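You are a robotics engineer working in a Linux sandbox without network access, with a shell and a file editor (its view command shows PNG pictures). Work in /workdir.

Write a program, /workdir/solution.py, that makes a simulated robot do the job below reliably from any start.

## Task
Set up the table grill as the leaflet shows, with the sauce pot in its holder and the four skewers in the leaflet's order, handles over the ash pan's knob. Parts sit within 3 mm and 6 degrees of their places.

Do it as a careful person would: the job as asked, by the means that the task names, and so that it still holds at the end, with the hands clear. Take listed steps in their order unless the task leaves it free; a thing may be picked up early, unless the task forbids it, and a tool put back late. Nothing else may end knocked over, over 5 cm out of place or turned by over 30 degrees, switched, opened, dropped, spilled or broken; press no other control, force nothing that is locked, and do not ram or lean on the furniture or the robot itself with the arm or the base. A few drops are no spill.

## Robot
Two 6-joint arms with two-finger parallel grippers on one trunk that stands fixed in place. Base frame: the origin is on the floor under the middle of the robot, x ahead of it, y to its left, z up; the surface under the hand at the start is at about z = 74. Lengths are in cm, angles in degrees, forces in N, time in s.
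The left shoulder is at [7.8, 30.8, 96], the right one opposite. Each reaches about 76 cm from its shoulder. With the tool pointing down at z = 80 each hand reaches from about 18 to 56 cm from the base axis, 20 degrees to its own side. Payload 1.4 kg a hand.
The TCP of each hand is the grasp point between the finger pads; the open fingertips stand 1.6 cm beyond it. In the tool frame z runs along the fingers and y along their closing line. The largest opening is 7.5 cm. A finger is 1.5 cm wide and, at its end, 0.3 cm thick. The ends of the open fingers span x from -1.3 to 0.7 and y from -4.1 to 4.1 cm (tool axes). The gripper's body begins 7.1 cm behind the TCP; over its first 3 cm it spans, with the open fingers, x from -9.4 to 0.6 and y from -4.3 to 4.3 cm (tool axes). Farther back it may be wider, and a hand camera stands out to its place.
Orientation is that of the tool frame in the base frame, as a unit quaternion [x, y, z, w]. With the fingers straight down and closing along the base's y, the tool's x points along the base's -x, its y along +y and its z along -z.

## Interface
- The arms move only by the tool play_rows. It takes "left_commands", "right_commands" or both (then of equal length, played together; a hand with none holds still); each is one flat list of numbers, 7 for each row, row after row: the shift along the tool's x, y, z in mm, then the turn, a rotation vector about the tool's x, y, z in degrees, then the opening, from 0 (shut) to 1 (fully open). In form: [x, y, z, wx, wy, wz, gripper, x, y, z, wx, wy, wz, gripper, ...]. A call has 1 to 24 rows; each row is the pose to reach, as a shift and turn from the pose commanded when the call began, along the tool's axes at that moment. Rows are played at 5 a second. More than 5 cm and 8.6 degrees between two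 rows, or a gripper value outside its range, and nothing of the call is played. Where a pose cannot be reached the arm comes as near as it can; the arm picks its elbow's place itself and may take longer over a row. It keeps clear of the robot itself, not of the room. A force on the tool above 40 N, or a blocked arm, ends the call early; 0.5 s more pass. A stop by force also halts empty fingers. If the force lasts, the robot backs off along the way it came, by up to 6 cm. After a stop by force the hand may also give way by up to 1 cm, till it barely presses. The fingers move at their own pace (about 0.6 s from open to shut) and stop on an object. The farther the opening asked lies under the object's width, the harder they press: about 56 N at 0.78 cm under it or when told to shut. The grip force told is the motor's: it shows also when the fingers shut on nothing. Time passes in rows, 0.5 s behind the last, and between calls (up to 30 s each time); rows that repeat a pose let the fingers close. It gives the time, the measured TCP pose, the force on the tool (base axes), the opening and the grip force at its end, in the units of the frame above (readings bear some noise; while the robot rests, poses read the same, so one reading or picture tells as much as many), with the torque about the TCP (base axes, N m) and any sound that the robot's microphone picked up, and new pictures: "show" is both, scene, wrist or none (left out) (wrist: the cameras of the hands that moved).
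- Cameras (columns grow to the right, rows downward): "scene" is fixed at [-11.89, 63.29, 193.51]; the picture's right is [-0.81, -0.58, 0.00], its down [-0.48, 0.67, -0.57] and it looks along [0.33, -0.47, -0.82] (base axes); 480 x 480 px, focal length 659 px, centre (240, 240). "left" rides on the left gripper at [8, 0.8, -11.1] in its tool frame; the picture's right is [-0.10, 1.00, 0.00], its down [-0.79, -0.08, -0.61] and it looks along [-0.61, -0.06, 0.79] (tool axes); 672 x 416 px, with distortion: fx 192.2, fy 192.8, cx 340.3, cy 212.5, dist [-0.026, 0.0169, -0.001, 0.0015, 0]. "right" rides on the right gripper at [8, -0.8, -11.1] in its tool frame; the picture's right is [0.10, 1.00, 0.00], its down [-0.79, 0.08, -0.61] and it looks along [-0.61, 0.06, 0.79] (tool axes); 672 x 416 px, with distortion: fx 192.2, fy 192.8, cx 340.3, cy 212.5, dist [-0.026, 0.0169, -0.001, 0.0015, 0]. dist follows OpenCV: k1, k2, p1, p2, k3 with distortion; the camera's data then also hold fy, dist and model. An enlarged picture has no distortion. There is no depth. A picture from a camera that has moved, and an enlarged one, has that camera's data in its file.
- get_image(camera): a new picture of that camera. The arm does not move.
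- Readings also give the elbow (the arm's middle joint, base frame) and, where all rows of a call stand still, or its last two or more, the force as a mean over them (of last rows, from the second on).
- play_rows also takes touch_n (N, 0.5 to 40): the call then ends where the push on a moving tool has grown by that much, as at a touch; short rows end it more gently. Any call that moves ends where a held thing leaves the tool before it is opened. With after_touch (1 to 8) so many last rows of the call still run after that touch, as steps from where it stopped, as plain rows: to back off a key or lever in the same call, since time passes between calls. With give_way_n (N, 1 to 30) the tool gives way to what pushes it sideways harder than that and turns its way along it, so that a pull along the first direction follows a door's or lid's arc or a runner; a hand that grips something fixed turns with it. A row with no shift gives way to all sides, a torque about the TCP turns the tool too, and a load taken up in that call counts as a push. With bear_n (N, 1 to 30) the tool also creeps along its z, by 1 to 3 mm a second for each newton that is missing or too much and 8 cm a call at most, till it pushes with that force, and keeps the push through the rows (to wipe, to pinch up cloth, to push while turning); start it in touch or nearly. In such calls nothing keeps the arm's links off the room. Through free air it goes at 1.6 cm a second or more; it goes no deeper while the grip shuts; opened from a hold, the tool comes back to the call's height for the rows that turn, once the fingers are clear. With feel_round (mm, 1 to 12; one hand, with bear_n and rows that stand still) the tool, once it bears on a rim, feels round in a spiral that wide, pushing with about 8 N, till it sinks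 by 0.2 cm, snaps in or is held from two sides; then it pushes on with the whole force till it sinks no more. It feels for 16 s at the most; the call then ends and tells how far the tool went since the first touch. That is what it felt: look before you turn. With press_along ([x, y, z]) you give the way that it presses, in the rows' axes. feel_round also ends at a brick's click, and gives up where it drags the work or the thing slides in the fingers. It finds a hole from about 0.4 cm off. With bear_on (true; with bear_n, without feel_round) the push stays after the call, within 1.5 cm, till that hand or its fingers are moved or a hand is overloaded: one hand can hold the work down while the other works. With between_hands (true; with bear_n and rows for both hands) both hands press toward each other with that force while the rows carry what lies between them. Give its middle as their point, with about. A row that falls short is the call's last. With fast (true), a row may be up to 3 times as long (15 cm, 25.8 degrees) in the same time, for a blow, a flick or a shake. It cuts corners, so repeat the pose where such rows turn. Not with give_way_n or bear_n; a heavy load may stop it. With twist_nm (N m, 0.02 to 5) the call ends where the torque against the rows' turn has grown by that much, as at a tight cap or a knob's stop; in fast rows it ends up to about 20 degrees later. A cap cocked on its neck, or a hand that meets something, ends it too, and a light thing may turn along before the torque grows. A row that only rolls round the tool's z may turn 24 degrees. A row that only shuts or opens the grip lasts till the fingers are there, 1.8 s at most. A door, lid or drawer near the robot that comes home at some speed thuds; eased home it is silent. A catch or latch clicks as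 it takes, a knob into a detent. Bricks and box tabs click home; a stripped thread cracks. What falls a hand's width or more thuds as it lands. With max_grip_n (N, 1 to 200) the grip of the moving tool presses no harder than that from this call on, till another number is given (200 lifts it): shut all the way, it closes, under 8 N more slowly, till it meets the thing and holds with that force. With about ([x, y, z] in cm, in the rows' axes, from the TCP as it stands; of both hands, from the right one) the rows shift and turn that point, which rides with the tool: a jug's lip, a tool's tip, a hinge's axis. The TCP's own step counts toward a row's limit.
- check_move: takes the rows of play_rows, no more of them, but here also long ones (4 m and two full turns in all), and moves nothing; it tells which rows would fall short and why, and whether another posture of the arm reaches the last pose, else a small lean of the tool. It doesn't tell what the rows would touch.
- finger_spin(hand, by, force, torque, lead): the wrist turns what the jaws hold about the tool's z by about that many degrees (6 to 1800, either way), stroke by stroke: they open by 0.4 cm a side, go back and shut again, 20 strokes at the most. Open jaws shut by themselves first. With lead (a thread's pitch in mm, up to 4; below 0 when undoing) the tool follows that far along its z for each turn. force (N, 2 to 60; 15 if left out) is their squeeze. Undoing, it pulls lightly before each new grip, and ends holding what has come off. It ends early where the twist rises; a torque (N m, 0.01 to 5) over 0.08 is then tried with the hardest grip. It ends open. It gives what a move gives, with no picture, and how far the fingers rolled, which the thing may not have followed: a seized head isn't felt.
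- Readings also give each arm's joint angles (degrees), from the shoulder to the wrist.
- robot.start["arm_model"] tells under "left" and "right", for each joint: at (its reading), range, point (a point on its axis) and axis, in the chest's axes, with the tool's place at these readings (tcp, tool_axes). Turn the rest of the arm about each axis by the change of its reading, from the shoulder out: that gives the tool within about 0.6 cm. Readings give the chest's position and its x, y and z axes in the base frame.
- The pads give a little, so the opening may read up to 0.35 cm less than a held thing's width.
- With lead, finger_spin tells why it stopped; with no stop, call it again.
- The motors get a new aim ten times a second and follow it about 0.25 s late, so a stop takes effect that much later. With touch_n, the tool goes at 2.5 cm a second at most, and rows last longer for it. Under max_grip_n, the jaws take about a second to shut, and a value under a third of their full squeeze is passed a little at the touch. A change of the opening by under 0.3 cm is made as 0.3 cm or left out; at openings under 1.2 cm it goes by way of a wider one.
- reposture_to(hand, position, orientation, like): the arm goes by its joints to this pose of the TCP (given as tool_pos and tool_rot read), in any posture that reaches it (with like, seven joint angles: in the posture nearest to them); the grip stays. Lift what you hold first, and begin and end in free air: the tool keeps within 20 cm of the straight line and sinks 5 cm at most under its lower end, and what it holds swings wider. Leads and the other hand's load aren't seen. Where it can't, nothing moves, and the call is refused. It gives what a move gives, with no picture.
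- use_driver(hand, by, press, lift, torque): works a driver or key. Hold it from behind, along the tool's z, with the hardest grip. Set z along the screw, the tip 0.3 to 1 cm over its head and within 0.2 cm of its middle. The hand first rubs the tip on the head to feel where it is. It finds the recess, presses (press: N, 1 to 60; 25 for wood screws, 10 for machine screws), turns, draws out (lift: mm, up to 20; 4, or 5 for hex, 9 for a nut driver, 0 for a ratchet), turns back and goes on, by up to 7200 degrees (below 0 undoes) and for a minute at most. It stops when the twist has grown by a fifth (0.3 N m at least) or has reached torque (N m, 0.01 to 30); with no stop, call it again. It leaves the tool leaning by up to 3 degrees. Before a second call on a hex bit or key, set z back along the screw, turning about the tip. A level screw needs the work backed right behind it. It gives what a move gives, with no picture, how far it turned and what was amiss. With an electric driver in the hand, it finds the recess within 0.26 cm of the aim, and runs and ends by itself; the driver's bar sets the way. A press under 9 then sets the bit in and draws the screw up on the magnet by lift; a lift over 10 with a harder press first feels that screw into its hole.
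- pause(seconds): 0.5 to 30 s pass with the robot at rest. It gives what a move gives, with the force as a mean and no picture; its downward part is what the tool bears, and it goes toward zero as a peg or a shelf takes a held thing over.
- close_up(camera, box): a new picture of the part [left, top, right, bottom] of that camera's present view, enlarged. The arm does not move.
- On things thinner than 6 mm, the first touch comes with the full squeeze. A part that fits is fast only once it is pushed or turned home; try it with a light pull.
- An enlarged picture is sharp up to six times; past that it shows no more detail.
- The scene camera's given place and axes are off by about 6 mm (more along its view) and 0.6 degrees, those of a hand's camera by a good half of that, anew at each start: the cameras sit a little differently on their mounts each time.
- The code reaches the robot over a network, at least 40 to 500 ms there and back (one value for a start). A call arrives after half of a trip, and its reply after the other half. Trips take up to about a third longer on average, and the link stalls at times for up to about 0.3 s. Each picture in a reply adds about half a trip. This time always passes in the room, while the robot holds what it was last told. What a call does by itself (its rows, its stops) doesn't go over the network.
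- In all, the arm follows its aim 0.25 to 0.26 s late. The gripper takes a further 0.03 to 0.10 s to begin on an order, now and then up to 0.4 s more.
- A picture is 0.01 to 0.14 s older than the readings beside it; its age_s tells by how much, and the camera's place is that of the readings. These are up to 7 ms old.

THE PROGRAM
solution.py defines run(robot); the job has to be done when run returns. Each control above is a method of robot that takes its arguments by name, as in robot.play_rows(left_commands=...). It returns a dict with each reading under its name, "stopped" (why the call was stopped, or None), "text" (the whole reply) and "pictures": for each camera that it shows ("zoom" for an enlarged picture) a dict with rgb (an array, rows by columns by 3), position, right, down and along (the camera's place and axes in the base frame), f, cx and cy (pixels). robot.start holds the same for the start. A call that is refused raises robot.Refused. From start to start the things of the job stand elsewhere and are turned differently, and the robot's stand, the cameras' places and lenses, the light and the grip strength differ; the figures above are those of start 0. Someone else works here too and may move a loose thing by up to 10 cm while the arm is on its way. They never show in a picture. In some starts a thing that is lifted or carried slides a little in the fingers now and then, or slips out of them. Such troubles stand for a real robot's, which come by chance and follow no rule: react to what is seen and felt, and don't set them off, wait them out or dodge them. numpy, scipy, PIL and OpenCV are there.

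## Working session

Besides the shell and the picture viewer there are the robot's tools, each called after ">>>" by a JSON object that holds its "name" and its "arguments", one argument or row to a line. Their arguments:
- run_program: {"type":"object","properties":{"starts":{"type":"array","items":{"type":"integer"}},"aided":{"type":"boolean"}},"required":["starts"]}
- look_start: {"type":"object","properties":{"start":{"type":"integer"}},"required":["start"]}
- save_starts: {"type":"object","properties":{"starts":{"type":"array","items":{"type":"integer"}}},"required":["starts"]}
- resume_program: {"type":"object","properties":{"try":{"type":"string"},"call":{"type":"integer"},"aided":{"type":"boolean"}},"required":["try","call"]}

Start 0 reads:
t: 0.0
left_tool_pos: [28.95, 41.62, 98.3]
left_tool_rot: [-0.005, 1.0, 0.001, -0.009]
left_force: [0.6, 1.2, 0.5]
left_ft_torque: [0.02, -0.02, 0.03]
left_opening: 7.5
left_gripper_force: 0.1
left_joint angles: [-22.9, 6.3, 0.0, 97.5, 77.1, 90.5, -22.2]
left_elbow: [10.48, 31.92, 122.2]
right_tool_pos: [30.73, -24.69, 101.58]
right_tool_rot: [-0.001, 1.0, 0.007, 0.002]
right_force: [0.4, -0.4, 0.2]
right_ft_torque: [0.03, -0.03, 0.02]
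right_opening: 7.5
right_gripper_force: 0.0
right_joint angles: [10.0, 5.4, 0.0, 90.8, 83.5, 89.3, 9.8]
right_elbow: [10.41, -29.19, 122.29]
chest position: [-0.01, 0.01, 96.01]
chest axes: [[1.0, 0.0, 0.0], [0.0, 1.0, 0.0], [0.0, 0.0, 1.0]]
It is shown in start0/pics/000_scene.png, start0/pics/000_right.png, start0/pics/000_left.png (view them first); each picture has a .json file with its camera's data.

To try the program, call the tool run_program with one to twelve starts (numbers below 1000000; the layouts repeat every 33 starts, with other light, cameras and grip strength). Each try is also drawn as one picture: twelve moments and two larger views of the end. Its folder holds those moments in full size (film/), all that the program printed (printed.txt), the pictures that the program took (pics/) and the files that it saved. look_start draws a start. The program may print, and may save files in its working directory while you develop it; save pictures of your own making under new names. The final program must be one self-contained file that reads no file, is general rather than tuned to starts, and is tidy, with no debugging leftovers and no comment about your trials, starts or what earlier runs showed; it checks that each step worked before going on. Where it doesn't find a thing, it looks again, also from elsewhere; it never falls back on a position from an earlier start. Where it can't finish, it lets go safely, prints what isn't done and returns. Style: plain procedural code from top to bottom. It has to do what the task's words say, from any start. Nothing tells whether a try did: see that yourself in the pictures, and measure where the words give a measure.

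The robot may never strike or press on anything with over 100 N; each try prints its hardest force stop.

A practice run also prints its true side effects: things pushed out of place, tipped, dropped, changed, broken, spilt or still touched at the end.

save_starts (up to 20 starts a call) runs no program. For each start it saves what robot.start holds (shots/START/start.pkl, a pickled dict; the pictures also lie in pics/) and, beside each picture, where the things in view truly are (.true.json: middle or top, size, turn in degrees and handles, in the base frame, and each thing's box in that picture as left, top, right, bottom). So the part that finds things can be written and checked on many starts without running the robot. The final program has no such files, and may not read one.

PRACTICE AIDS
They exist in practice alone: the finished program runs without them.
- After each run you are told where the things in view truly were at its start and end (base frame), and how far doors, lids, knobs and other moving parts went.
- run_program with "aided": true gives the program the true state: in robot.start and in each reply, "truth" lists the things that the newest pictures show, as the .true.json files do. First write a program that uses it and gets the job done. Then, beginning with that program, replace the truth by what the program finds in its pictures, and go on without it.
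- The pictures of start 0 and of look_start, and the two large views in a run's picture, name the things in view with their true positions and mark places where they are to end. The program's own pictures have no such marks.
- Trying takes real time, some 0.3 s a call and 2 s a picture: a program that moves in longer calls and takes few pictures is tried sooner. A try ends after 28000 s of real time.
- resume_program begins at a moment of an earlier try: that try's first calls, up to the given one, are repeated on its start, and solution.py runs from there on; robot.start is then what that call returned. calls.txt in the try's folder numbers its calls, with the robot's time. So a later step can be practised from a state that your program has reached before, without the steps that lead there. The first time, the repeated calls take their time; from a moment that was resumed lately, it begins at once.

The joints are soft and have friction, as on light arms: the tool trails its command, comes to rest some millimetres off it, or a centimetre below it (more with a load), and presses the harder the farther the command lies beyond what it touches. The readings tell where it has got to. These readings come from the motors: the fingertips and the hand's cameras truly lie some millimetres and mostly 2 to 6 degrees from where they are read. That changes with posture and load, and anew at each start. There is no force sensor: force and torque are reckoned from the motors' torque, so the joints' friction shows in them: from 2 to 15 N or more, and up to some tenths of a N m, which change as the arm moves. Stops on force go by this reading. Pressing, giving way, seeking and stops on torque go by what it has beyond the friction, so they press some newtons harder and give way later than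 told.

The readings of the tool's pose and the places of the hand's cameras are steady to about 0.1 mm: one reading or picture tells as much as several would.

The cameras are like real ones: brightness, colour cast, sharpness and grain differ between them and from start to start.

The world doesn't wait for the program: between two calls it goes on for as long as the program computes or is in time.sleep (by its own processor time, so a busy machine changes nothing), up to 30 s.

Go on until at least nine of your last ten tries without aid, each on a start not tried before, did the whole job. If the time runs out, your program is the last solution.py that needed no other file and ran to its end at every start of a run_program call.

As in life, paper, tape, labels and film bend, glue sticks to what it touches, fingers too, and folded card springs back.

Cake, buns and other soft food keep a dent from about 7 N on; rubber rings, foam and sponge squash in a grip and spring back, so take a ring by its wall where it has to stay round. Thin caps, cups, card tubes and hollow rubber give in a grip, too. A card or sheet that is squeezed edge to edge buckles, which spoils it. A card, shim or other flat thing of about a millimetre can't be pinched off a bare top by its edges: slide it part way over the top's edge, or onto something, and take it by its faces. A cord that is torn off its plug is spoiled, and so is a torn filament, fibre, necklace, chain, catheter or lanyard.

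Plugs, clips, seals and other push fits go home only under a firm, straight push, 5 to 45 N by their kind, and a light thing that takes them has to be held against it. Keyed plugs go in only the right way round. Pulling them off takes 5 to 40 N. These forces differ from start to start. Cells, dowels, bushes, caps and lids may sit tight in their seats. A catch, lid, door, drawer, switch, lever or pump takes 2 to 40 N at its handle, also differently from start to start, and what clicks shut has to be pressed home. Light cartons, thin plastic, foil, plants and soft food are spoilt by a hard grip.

```bash
cd /workdir; ls -laR . | head -50; nproc; free -g; python3 -c "import numpy, scipy, cv2, PIL; print(numpy.__version__, scipy.__version__, cv2.__version__, PIL.__version__)"; python3 --version
```

```text
.:
total 16
drwxr-xr-x  4 agent agent 4096 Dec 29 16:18 .
drwxr-xr-x 22 root  root  4096 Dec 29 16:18 ..
drwxr-xr-x  2 agent agent 4096 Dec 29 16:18 pics
drwxr-xr-x  3 agent agent 4096 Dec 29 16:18 start0

./pics:
total 8
drwxr-xr-x 2 agent agent 4096 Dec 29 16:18 .
drwxr-xr-x 4 agent agent 4096 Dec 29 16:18 ..

./start0:
total 12
drwxr-xr-x 3 agent agent 4096 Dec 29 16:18 .
drwxr-xr-x 4 agent agent 4096 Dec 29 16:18 ..
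drwxr-xr-x 2 agent agent 4096 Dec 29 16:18 pics

./start0/pics:
total 1188
drwxr-xr-x 2 agent agent   4096 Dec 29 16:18 .
drwxr-xr-x 3 agent agent   4096 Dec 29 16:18 ..
-rw-r--r-- 1 agent agent    274 Jan  1  1970 000_left.json
-rw-r--r-- 1 agent agent 363954 Jan  1  1970 000_left.png
-rw-r--r-- 1 agent agent    269 Jan  1  1970 000_right.json
-rw-r--r-- 1 agent agent 431413 Jan  1  1970 000_right.png
-rw-r--r-- 1 agent agent    197 Jan  1  1970 000_scene.json
-rw-r--r-- 1 agent agent 394833 Jan  1  1970 000_scene.png
2
               total        used        free      shared  buff/cache   available
Mem:               3           0           3           0           0           3
Swap:              0           0           0
2.3.5 1.16.1 4.12.0 12.3.0
Python 3.13.15
```

View /workdir/start0/pics/000_scene.png

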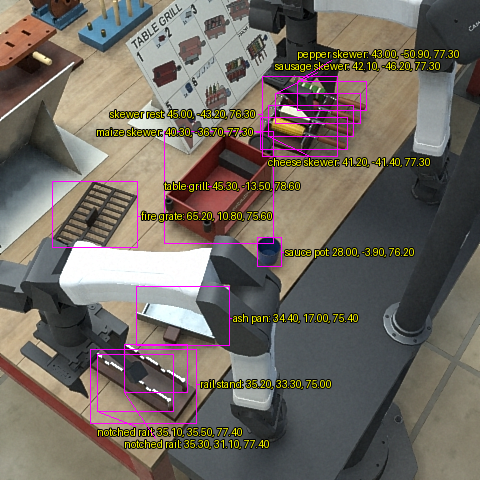

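View /workdir/start0/pics/000_right.png

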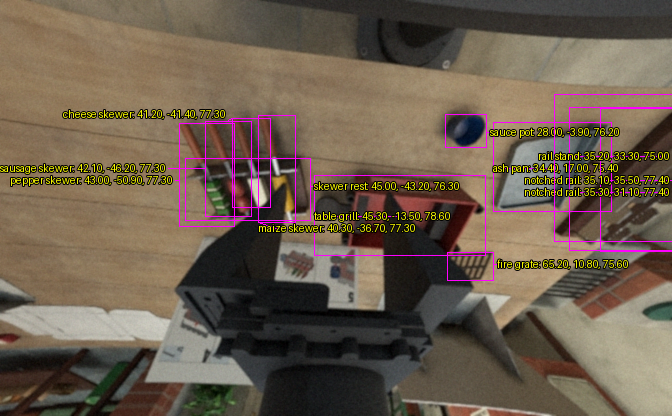

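View /workdir/start0/pics/000_left.png

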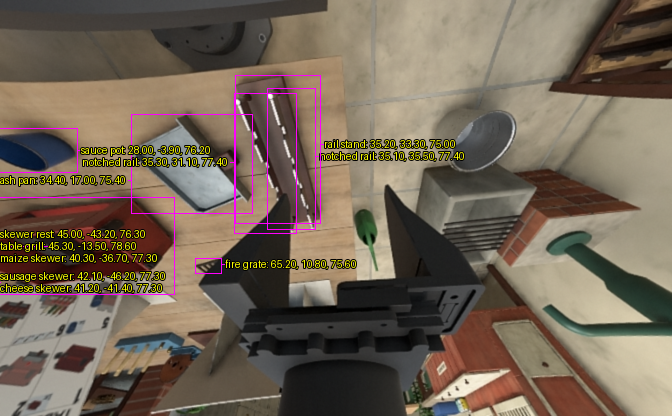

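>>> {"name": "save_starts", "arguments": {
  "starts": [0,1,2,3,4,5,6,7,8,9,10,11,12,13,14,15,16,17,18,19]
}}

```text
shots/0: start.pkl, pics/000_scene.true.json, pics/000_right.true.json, pics/000_left.true.json
shots/1: start.pkl, pics/000_scene.true.json, pics/000_right.true.json, pics/000_left.true.json
shots/2: start.pkl, pics/000_scene.true.json, pics/000_right.true.json, pics/000_left.true.json
shots/3: start.pkl, pics/000_scene.true.json, pics/000_right.true.json, pics/000_left.true.json
shots/4: start.pkl, pics/000_scene.true.json, pics/000_right.true.json, pics/000_left.true.json
shots/5: start.pkl, pics/000_scene.true.json, pics/000_right.true.json, pics/000_left.true.json
shots/6: start.pkl, pics/000_scene.true.json, pics/000_right.true.json, pics/000_left.true.json
shots/7: start.pkl, pics/000_scene.true.json, pics/000_right.true.json, pics/000_left.true.json
shots/8: start.pkl, pics/000_scene.true.json, pics/000_right.true.json, pics/000_left.true.json
shots/9: start.pkl, pics/000_scene.true.json, pics/000_right.true.json, pics/000_left.true.json
shots/10: start.pkl, pics/000_scene.true.json, pics/000_right.true.json, pics/000_left.true.json
shots/11: start.pkl, pics/000_scene.true.json, pics/000_right.true.json, pics/000_left.true.json
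shots/12: start.pkl, pics/000_scene.true.json, pics/000_right.true.json, pics/000_left.true.json
shots/13: start.pkl, pics/000_scene.true.json, pics/000_right.true.json, pics/000_left.true.json
shots/14: start.pkl, pics/000_scene.true.json, pics/000_right.true.json, pics/000_left.true.json
shots/15: start.pkl, pics/000_scene.true.json, pics/000_right.true.json, pics/000_left.true.json
shots/16: start.pkl, pics/000_scene.true.json, pics/000_right.true.json, pics/000_left.true.json
shots/17: start.pkl, pics/000_scene.true.json, pics/000_right.true.json, pics/000_left.true.json
shots/18: start.pkl, pics/000_scene.true.json, pics/000_right.true.json, pics/000_left.true.json
shots/19: start.pkl, pics/000_scene.true.json, pics/000_right.true.json, pics/000_left.true.json
```

```bash
cd /workdir; cat start0/pics/*.json; ls -R shots | head -30
```

```text
{"position": [21.11, 42.35, 109.61], "right": [0.0871, 0.9962, 0.0014], "down": [0.7985, -0.0706, 0.5979], "along": [0.5958, -0.0509, -0.8016], "f": 192.2, "cx": 340.3, "cy": 212.5, "fy": 192.8, "dist": [-0.026, 0.0169, -0.001, 0.0015, 0], "model": "radial", "age_s": 0.035}{"position": [22.67, -25.64, 112.56], "right": [-0.1, 0.9949, 0.0143], "down": [0.7848, 0.07, 0.6158], "along": [0.6117, 0.0728, -0.7878], "f": 192.2, "cx": 340.3, "cy": 212.5, "fy": 192.8, "dist": [-0.026, 0.0169, -0.001, 0.0015, 0], "model": "radial", "age_s": 0.044}{"position": [-11.89, 63.29, 193.51], "right": [-0.8142, -0.5806, 0.0], "down": [-0.4751, 0.6663, -0.5747], "along": [0.3337, -0.4679, -0.8184], "f": 659.4, "cx": 240.0, "cy": 240.0, "age_s": 0.04}shots:
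0
1
10
11
12
13
14
15
16
17
18
19
2
3
4
5
6
7
8
9

shots/0:
pics
start.pkl

shots/0/pics:
000_left.json
000_left.png
000_left.true.json
```

```bash
cd /workdir; ls shots/0/pics; cat shots/0/pics/000_scene.true.json; python3 -c "
import pickle
d=pickle.load(open('shots/0/start.pkl','rb'))
for k,v in d.items():
    if k=='pictures':
        for c,p in v.items():
            print(c,{a:(b if a!='rgb' else b.shape) for a,b in p.items()})
    else: print(k,':',v)
"
```

```text
000_left.json
000_left.png
000_left.true.json
000_right.json
000_right.png
000_right.true.json
000_scene.json
000_scene.png
000_scene.true.json
{"time_s": 0.0, "things": [{"name": "table grill", "centre": [45.3, -13.5, 78.6], "size": [31.5, 13.0, 9.2], "yaw": -89.0, "tilt": 0, "foot_top_z": [74.0, 83.2], "box": [164, 131, 273, 243]}, {"name": "ash pan", "centre": [34.4, 17.0, 75.4], "size": [16.8, 15.3, 2.8], "yaw": -164.0, "tilt": 0, "foot_top_z": [74.0, 76.8], "box": [136, 286, 229, 345]}, {"name": "fire grate", "centre": [65.2, 10.8, 75.6], "size": [20.4, 11.6, 3.2], "yaw": 103.0, "tilt": 0, "foot_top_z": [74.0, 77.2], "box": [52, 181, 137, 247]}, {"name": "notched rail", "centre": [35.1, 35.5, 77.4], "size": [24.4, 0.8, 6.0], "yaw": 3.0, "tilt": 0, "foot_top_z": [74.4, 80.4], "box": [97, 354, 173, 411]}, {"name": "notched rail", "centre": [35.3, 31.1, 77.4], "size": [24.4, 0.8, 6.0], "yaw": 3.0, "tilt": 0, "foot_top_z": [74.4, 80.4], "box": [124, 344, 187, 392]}, {"name": "sausage skewer", "centre": [42.1, -46.2, 77.3], "size": [2.7, 22.1, 2.6], "yaw": -79.0, "tilt": 0, "foot_top_z": [76.1, 78.6], "box": [275, 93, 360, 123]}, {"name": "maize skewer", "centre": [40.3, -36.7, 77.3], "size": [3.2, 22.1, 3.2], "yaw": -79.0, "tilt": 0, "foot_top_z": [75.8, 78.9], "box": [260, 117, 347, 149]}, {"name":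 "pepper skewer", "centre": [43.0, -50.9, 77.3], "size": [2.8, 22.1, 2.7], "yaw": -79.0, "tilt": 0, "foot_top_z": [76.0, 78.7], "box": [297, 81, 366, 110]}, {"name": "cheese skewer", "centre": [41.2, -41.4, 77.3], "size": [2.6, 22.1, 2.1], "yaw": -79.0, "tilt": 0, "foot_top_z": [76.3, 78.4], "box": [268, 105, 353, 136]}, {"name": "sauce pot", "centre": [28.0, -3.9, 76.2], "size": [5.0, 5.0, 4.4], "yaw": 14.0, "tilt": 0, "foot_top_z": [74.0, 78.4], "box": [257, 237, 281, 266]}, {"name": "rail stand", "centre": [35.2, 33.3, 75.0], "size": [6.8, 27.0, 2.0], "yaw": -87.0, "tilt": 0, "foot_top_z": [74.0, 76.0], "box": [90, 349, 196, 423]}, {"name": "skewer rest", "centre": [45.0, -43.2, 76.3], "size": [22.8, 12.0, 4.6], "yaw": -79.0, "tilt": 0, "foot_top_z": [74.0, 78.6], "box": [262, 76, 337, 156]}]}stopped : None
text : t: 0.0
left_tool_pos: [28.95, 41.62, 98.3]
left_tool_rot: [-0.005, 1.0, 0.001, -0.009]
left_force: [0.6, 1.2, 0.5]
left_ft_torque: [0.02, -0.02, 0.03]
left_opening: 7.5
left_gripper_force: 0.1
left_joint angles: [-22.9, 6.3, 0.0, 97.5, 77.1, 90.5, -22.2]
left_elbow: [10.48, 31.92, 122.2]
right_tool_pos: [30.73, -24.69, 101.58]
right_tool_rot: [-0.001, 1.0, 0.007, 0.002]
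right_force: [0.4, -0.4, 0.2]
right_ft_torque: [0.03, -0.03, 0.02]
right_opening: 7.5
right_gripper_force: 0.0
right_joint angles: [10.0, 5.4, 0.0, 90.8, 83.5, 89.3, 9.8]
right_elbow: [10.41, -29.19, 122.29]
chest position: [-0.01, 0.01, 96.01]
chest axes: [[1.0, 0.0, 0.0], [0.0, 1.0, 0.0], [0.0, 0.0, 1.0]]
t : 0.0
left_tool_pos : [28.95, 41.62, 98.3]
left_tool_rot : [-0.005, 1.0, 0.001, -0.009]
left_force : [0.6, 1.2, 0.5]
left_ft_torque : [0.02, -0.02, 0.03]
left_opening : 7.5
left_gripper_force : 0.1
left_joint angles : [-22.9, 6.3, 0.0, 97.5, 77.1, 90.5, -22.2]
left_elbow : [10.48, 31.92, 122.2]
right_tool_pos : [30.73, -24.69, 101.58]
right_tool_rot : [-0.001, 1.0, 0.007, 0.002]
right_force : [0.4, -0.4, 0.2]
right_ft_torque : [0.03, -0.03, 0.02]
right_opening : 7.5
right_gripper_force : 0.0
right_joint angles : [10.0, 5.4, 0.0, 90.8, 83.5, 89.3, 9.8]
right_elbow : [10.41, -29.19, 122.29]
chest position : [-0.01, 0.01, 96.01]
chest axes : [[1.0, 0.0, 0.0], [0.0, 1.0, 0.0], [0.0, 0.0, 1.0]]
scene {'position': array([-11.89,  63.29, 193.51]), 'right': array([-0.8142, -0.5806,  0.    ]), 'down': array([-0.4751,  0.6663, -0.5747]), 'along': array([ 0.3337, -0.4679, -0.8184]), 'f': 659.4, 'cx': 240.0, 'cy': 240.0, 'age_s': 0.04, 'rgb': (480, 480, 3)}
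right {'position': array([ 22.67, -25.64, 112.56]), 'right': array([-0.1   ,  0.9949,  0.0143]), 'down': array([0.7848, 0.07  , 0.6158]), 'along': array([ 0.6117,  0.0728, -0.7878]), 'f': 192.2, 'cx': 340.3, 'cy': 212.5, 'fy': 192.8, 'dist': array([-0.026 ,  0.0169, -0.001 ,  0.0015,  0.    ]), 'model': 'radial', 'age_s': 0.044, 'rgb': (416, 672, 3)}
left {'position': array([ 21.11,  42.35, 109.61]), 'right': array([0.0871, 0.9962, 0.0014]), 'down': array([ 0.7985, -0.0706,  0.5979]), 'along': array([ 0.5958, -0.0509, -0.8016]), 'f': 192.2, 'cx': 340.3, 'cy': 212.5, 'fy': 192.8, 'dist': array([-0.026 ,  0.0169, -0.001 ,  0.0015,  0.    ]), 'model': 'radial', 'age_s': 0.035, 'rgb': (416, 672, 3)}
arm_model : {'left': {'at': [-22.85, 6.25, 0.0, 97.51, 77.13, 90.45, -22.24], 'range': [[-148.0, 173.0], [-88.0, 118.0], [0.0, 0.0], [2.0, 175.0], [-88.0, 88.0], [2.0, 178.0], [-118.0, 118.0]], 'point': [[6.0, 30.0, -4.09], [7.84, 30.77, 0.0], [7.84, 30.77, 0.0], [10.49, 31.89, 26.24], [33.74, 41.69, 26.24], [37.27, 43.18, 18.78], [33.57, 41.65, 15.31]], 'axis': [[0.0, 0.0, -1.0], [-0.3884, 0.9215, 0.0], [0.0, 0.0, 0.0], [-0.3884, 0.9215, 0.0], [-0.3884, 0.9215, 0.0], [0.9214, 0.3883, -0.0156], [0.0175, -0.0012, 0.9998]], 'slides': [False, False, False, False, False, False, False], 'tcp': [28.94, 41.62, 2.29], 'tool_axes': [[-0.9998, -0.0107, 0.0174], [-0.0106, 0.9999, 0.0014], [-0.0175, 0.0012, -0.9998]]}, 'right': {'at': [9.98, 5.37, 0.0, 90.78, 83.51, 89.3, 9.85], 'range': [[-148.0, 173.0], [-88.0, 118.0], [0.0, 0.0], [2.0, 175.0], [-88.0, 88.0], [2.0, 178.0], [-118.0, 118.0]], 'point': [[6.0, -30.0, -4.09], [7.97, -29.65, 0.0], [7.97, -29.65, 0.0], [10.4, -29.22, 26.28], [35.02, -24.89, 29.63], [38.96, -24.2, 22.25], [35.08, -24.84, 18.7]], 'axis': [[0.0, 0.0, 1.0], [-0.1733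, 0.9849, 0.0], [0.0, 0.0, 0.0], [-0.1733, 0.9849, 0.0], [-0.1733, 0.9849, 0.0], [-0.9848, -0.1733, -0.0061], [0.0038, 0.0131, -0.9999]], 'slides': [False, False, False, False, False, False, False], 'tcp': [30.73, -24.68, 5.58], 'tool_axes': [[-1.0, -0.0024, -0.0039], [-0.0024, 0.9999, 0.0131], [0.0038, 0.0131, -0.9999]]}}
```

>>> {"name": "save_starts", "arguments": {
  "starts": [20,21,22,23,24,25,26,27,28,29,30,31,32]
}}

```text
shots/20: start.pkl, pics/000_scene.true.json, pics/000_right.true.json, pics/000_left.true.json
shots/21: start.pkl, pics/000_scene.true.json, pics/000_right.true.json, pics/000_left.true.json
shots/22: start.pkl, pics/000_scene.true.json, pics/000_right.true.json, pics/000_left.true.json
shots/23: start.pkl, pics/000_scene.true.json, pics/000_right.true.json, pics/000_left.true.json
shots/24: start.pkl, pics/000_scene.true.json, pics/000_right.true.json, pics/000_left.true.json
shots/25: start.pkl, pics/000_scene.true.json, pics/000_right.true.json, pics/000_left.true.json
shots/26: start.pkl, pics/000_scene.true.json, pics/000_right.true.json, pics/000_left.true.json
shots/27: start.pkl, pics/000_scene.true.json, pics/000_right.true.json, pics/000_left.true.json
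shots/28: start.pkl, pics/000_scene.true.json, pics/000_right.true.json, pics/000_left.true.json
shots/29: start.pkl, pics/000_scene.true.json, pics/000_right.true.json, pics/000_left.true.json
shots/30: start.pkl, pics/000_scene.true.json, pics/000_right.true.json, pics/000_left.true.json
shots/31: start.pkl, pics/000_scene.true.json, pics/000_right.true.json, pics/000_left.true.json
shots/32: start.pkl, pics/000_scene.true.json, pics/000_right.true.json, pics/000_left.true.json
```

```bash
cd /workdir; mkdir -p dev view; cat > dev/sheet.py <<'E'
import pickle,sys,numpy as np,cv2
def load(s): return pickle.load(open(f'/workdir/shots/{s}/start.pkl','rb'))
if __name__=='__main__':
    for k in range(4):
        ims=[]
        for s in range(k*9,min(33,k*9+9)):
            im=load(s)['pictures']['scene']['rgb'].copy()
            cv2.putText(im,str(s),(5,25),0,0.9,(255,255,0),2)
            ims.append(im)
        while len(ims)<9: ims.append(np.zeros_like(ims[0]))
        sh=np.vstack([np.hstack(ims[i*3:i*3+3]) for i in range(3)])
        cv2.imwrite(f'/workdir/view/sheet{k}.png',sh[:,:,::-1])
E
python3 dev/sheet.py
```

```text
(no output)
```

View /workdir/view/sheet0.png

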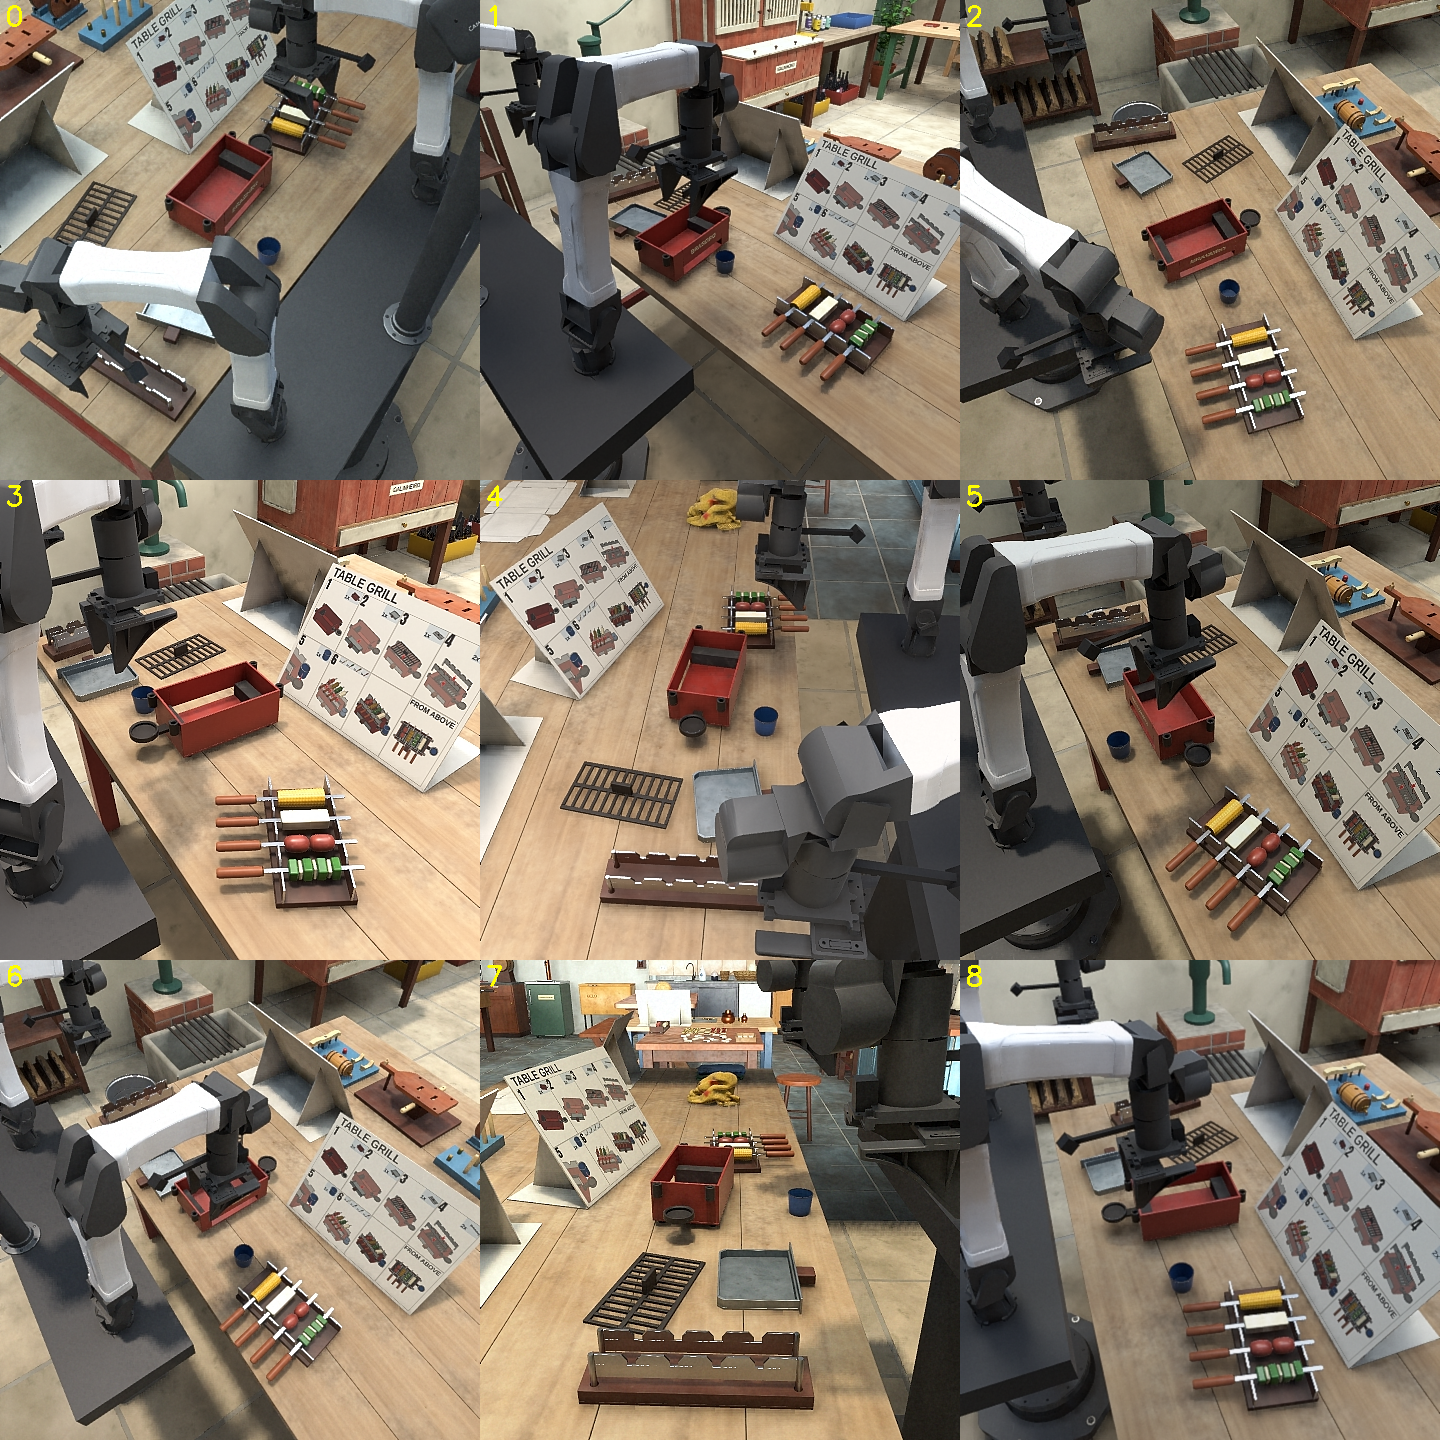

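View /workdir/view/sheet1.png

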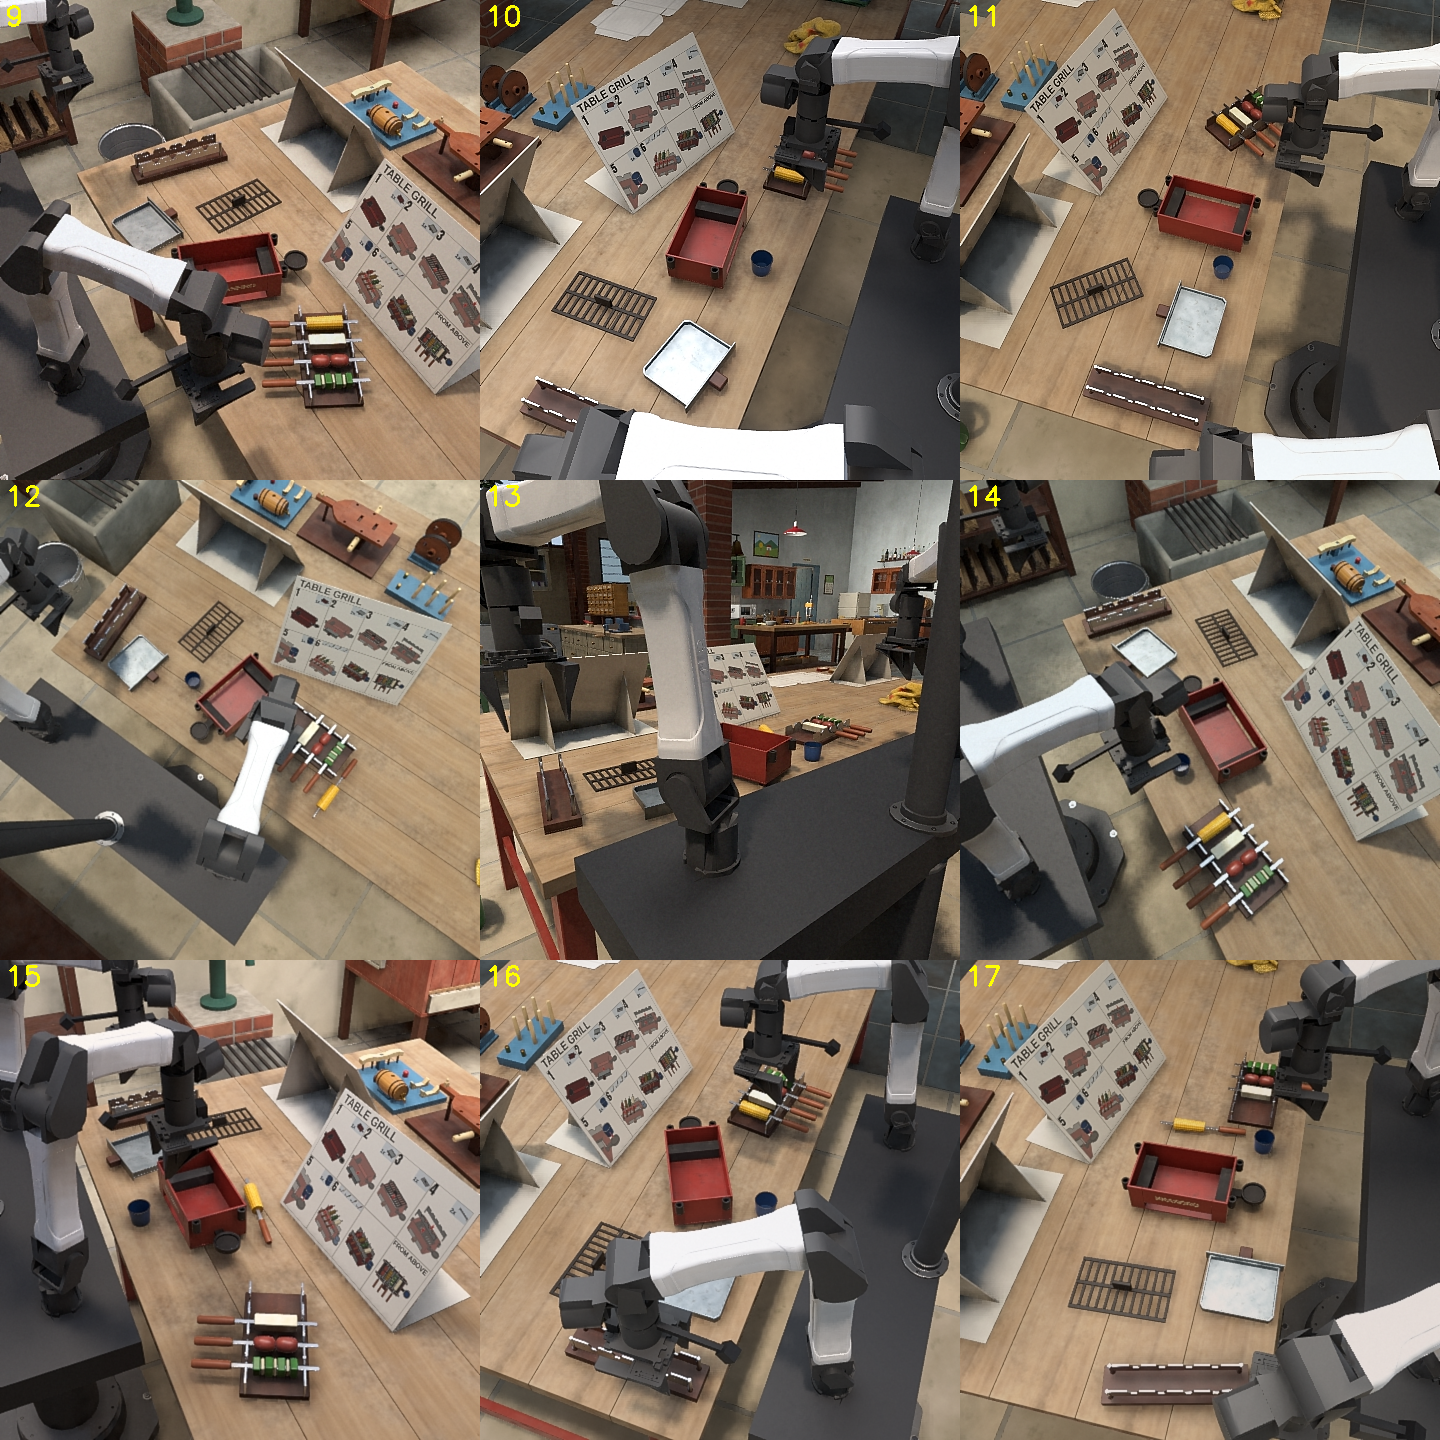

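```bash
cd /workdir; cat > dev/lay.py <<'E'
import json,glob,pickle,numpy as np
for s in range(33):
    T={}
    for c in ['scene','left','right']:
        for t in json.load(open(f'shots/{s}/pics/000_{c}.true.json'))['things']:
            T[(t['name'],tuple(t['centre']))]=t
    d=pickle.load(open(f'shots/{s}/start.pkl','rb'))
    o=f'{s:2d} '
    for n in ['table grill','ash pan','fire grate','rail stand','sauce pot','skewer rest']:
        for k,t in T.items():
            if k[0]==n: o+='%s(%.0f,%.0f,%.0f|%.0f) '%(n.split()[-1][:3],*t['centre'][:2],t['foot_top_z'][0],t['yaw'])
    p=d['pictures']['scene']
    o+=' cam %s f%.0f'%(np.round(p['position']).astype(int),p['f'])
    o+=' '+str(sorted(set(k[0] for k in T)-{'table grill','ash pan','fire grate','rail stand','sauce pot','skewer rest','notched rail','sausage skewer','maize skewer','pepper skewer','cheese skewer'}))
    print(o)
E
python3 dev/lay.py
```

```text
 0 gri(45,-14,74|-89) pan(34,17,74|-164) gra(65,11,74|103) sta(35,33,74|-87) pot(28,-4,74|14) res(45,-43,74|-79)  cam [-12  63 194] f659 []
 1 gri(48,-8,74|6) pan(44,12,74|-78) gra(66,14,74|-171) sta(52,30,74|-102) pot(48,-21,74|-95) res(50,-51,74|-92)  cam [ -9 -74 141] f391 []
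 2 gri(53,-23,74|4) pan(45,9,74|-75) gra(70,8,74|-160) sta(48,27,74|-98) pot(52,-39,74|-128) res(50,-59,74|-98)  cam [ 27 -83 166] f426 []
 3 gri(46,-4,74|178) pan(35,28,74|179) gra(56,26,74|8) sta(41,45,74|-84) pot(39,10,74|7) res(45,-38,74|-121)  cam [  5 -76 142] f514 []
 4 gri(51,-24,74|82) pan(43,4,74|-80) gra(64,3,74|-9) sta(50,21,74|-90) pot(38,-16,74|89) res(42,-55,74|-88)  cam [ 42  63 154] f525 []
 5 gri(43,-11,74|-92) pan(40,16,74|-96) gra(63,15,74|-168) sta(42,32,74|-97) pot(30,-12,74|-90) res(43,-46,74|-72)  cam [ 14 -80 153] f473 ['leaflet']
 6 gri(48,-9,74|2) pan(35,8,74|-90) gra(62,14,74|54) sta(42,38,74|-88) pot(39,-29,74|-17) res(39,-46,74|-80)  cam [  9 -67 167] f401 []
 7 gri(57,-8,74|83) pan(43,18,74|-90) gra(61,21,74|-106) sta(53,41,74|-90) pot(35,-8,74|171) res(48,-41,74|-87)  cam [ 49  91 120] f532 []
 8 gri(42,-9,74|175) pan(34,12,74|-177) gra(58,15,74|-157) sta(51,34,74|-80) pot(39,-28,74|153) res(49,-46,74|-102)  cam [ 23 -82 152] f456 ['leaflet']
 9 gri(51,-18,74|-19) pan(40,9,74|98) gra(63,5,74|5) sta(57,28,74|-96) pot(39,-34,74|99) res(56,-45,74|-118)  cam [  7 -97 188] f610 []
10 gri(53,-24,74|-83) pan(43,8,74|-102) gra(68,3,74|-178) sta(56,26,74|-88) pot(39,-20,74|-158) res(42,-56,74|-89)  cam [ 21  46 169] f493 []
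11 gri(57,-20,74|-1) pan(51,8,74|89) gra(74,7,74|40) sta(54,27,74|-90) pot(46,-7,74|2)  cam [ 39  44 179] f462 []
12 gri(44,-5,74|168) pan(38,27,74|-8) gra(61,16,74|-6) sta(45,43,74|-84) pot(43,10,74|85) res(49,-32,74|-94)  cam [ 19 -26 189] f376 []
13 gri(48,-8,74|16) pan(41,15,74|-98) gra(60,17,74|-94) sta(56,35,74|-100) pot(39,-28,74|178) res(51,-46,74|-81)  cam [-27  53 115] f393 []
14 gri(58,-12,74|89) pan(51,20,74|-74) gra(77,15,74|87) sta(53,36,74|-94) pot(45,-18,74|-29) res(46,-43,74|-80)  cam [ 28 -60 172] f432 []
15 gri(40,-8,74|-90) pan(32,22,74|-82) gra(57,27,74|180) sta(42,39,74|-90) pot(27,-2,74|32) res(40,-44,74|-116)  cam [   6 -108  170] f629 ['leaflet']
16 gri(48,-13,74|-62) pan(38,14,74|1) gra(58,17,74|-94) sta(41,34,74|-90) pot(30,-9,74|118) res(41,-44,74|-99)  cam [  7  78 187] f640 []
17 gri(53,-2,74|-179) pan(39,18,74|1) gra(63,24,74|3) sta(47,41,74|-77) pot(40,-20,74|-114) res(44,-38,74|-90)  cam [ 38  60 170] f486 []
18 gri(52,-13,74|-106) pan(35,17,74|167) gra(54,16,74|-90) sta(44,32,74|-88) pot(31,-7,74|-133) res(45,-44,74|-79)  cam [-14 111 122] f659 []
19 gri(49,5,74|2) pan(41,22,74|5) gra(64,27,74|-16) sta(47,49,74|-107) pot(34,-10,74|-155) res(54,-20,74|-98)  cam [  5 -34 172] f411 []
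20 gri(47,-33,74|-80) pan(39,-4,74|91) gra(59,-4,74|-97) sta(55,14,74|-84) pot(31,-42,74|153) res(37,-64,74|-85)  cam [ -95 -145  232] f659 []
21 gri(47,-17,74|-106) pan(48,10,74|-90) gra(67,2,74|103) sta(50,28,74|-70) pot(52,-68,74|150) res(51,-49,74|-85)  cam [  13 -111  188] f614 []
22 gri(51,-24,74|167) pan(41,1,74|30) gra(68,-4,74|2) sta(48,18,74|-90) pot(55,-39,74|144) res(49,-58,74|-90)  cam [ 34 -86 162] f431 []
23 gri(42,-9,74|175) pan(32,11,74|-109) gra(60,14,74|-38) sta(44,31,74|-82) pot(50,-36,74|-6) res(34,-51,74|-103)  cam [ 16 -87 156] f421 []
24 gri(48,2,74|11) pan(39,25,74|108) gra(63,27,74|-146) sta(50,44,74|-92) pot(33,-14,74|-120) res(52,-21,74|-97)  cam [ 21 -58 162] f432 []
25 gri(50,-8,74|-90) pan(38,24,74|-90) gra(63,21,74|-57) sta(48,38,74|-90) pot(33,-15,74|158) res(49,-38,74|-90)  cam [ -9 108 119] f659 []
26 gri(57,-24,74|-90) pan(52,6,74|8) gra(74,5,74|177) sta(54,22,74|-97) pot(44,-36,74|112) res(51,-58,74|-110)  cam [ 36 -81 173] f412 []
27 gri(47,-12,74|-161) pan(37,10,74|82) gra(54,11,74|-90) sta(43,31,74|-72) pot(52,-32,74|-96) res(39,-50,74|-79)  cam [ 29 -93 147] f454 []
28 gri(46,-14,74|-87) pan(40,18,74|-100) gra(65,11,74|-96) sta(52,34,74|-88) pot(30,-14,74|-116) res(41,-46,74|-104)  cam [ 50  85 124] f539 []
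29 gri(55,-22,74|-95) pan(36,7,74|-177) gra(61,12,74|176) sta(49,25,74|-98) pot(32,-8,74|99) res(41,-55,74|-92)  cam [  1 -78 155] f469 []
30 gri(41,-8,74|-94) pan(33,22,74|71) gra(59,18,74|180) sta(44,40,74|-97) pot(55,-0,74|177) res(44,-44,74|-90)  cam [ -8 -96 231] f659 []
31 gri(54,-13,74|-71) pan(44,19,74|-157) gra(71,16,74|-154) sta(52,37,74|-84) pot(36,-18,74|-176) res(58,-44,74|-81)  cam [-20  49 132] f433 []
32 gri(46,-14,74|-89) pan(41,15,74|-7) gra(66,5,74|113) sta(51,35,74|-103) pot(35,-8,74|-90) res(48,-43,74|-85)  cam [  9 -75 148] f480 ['leaflet']
```

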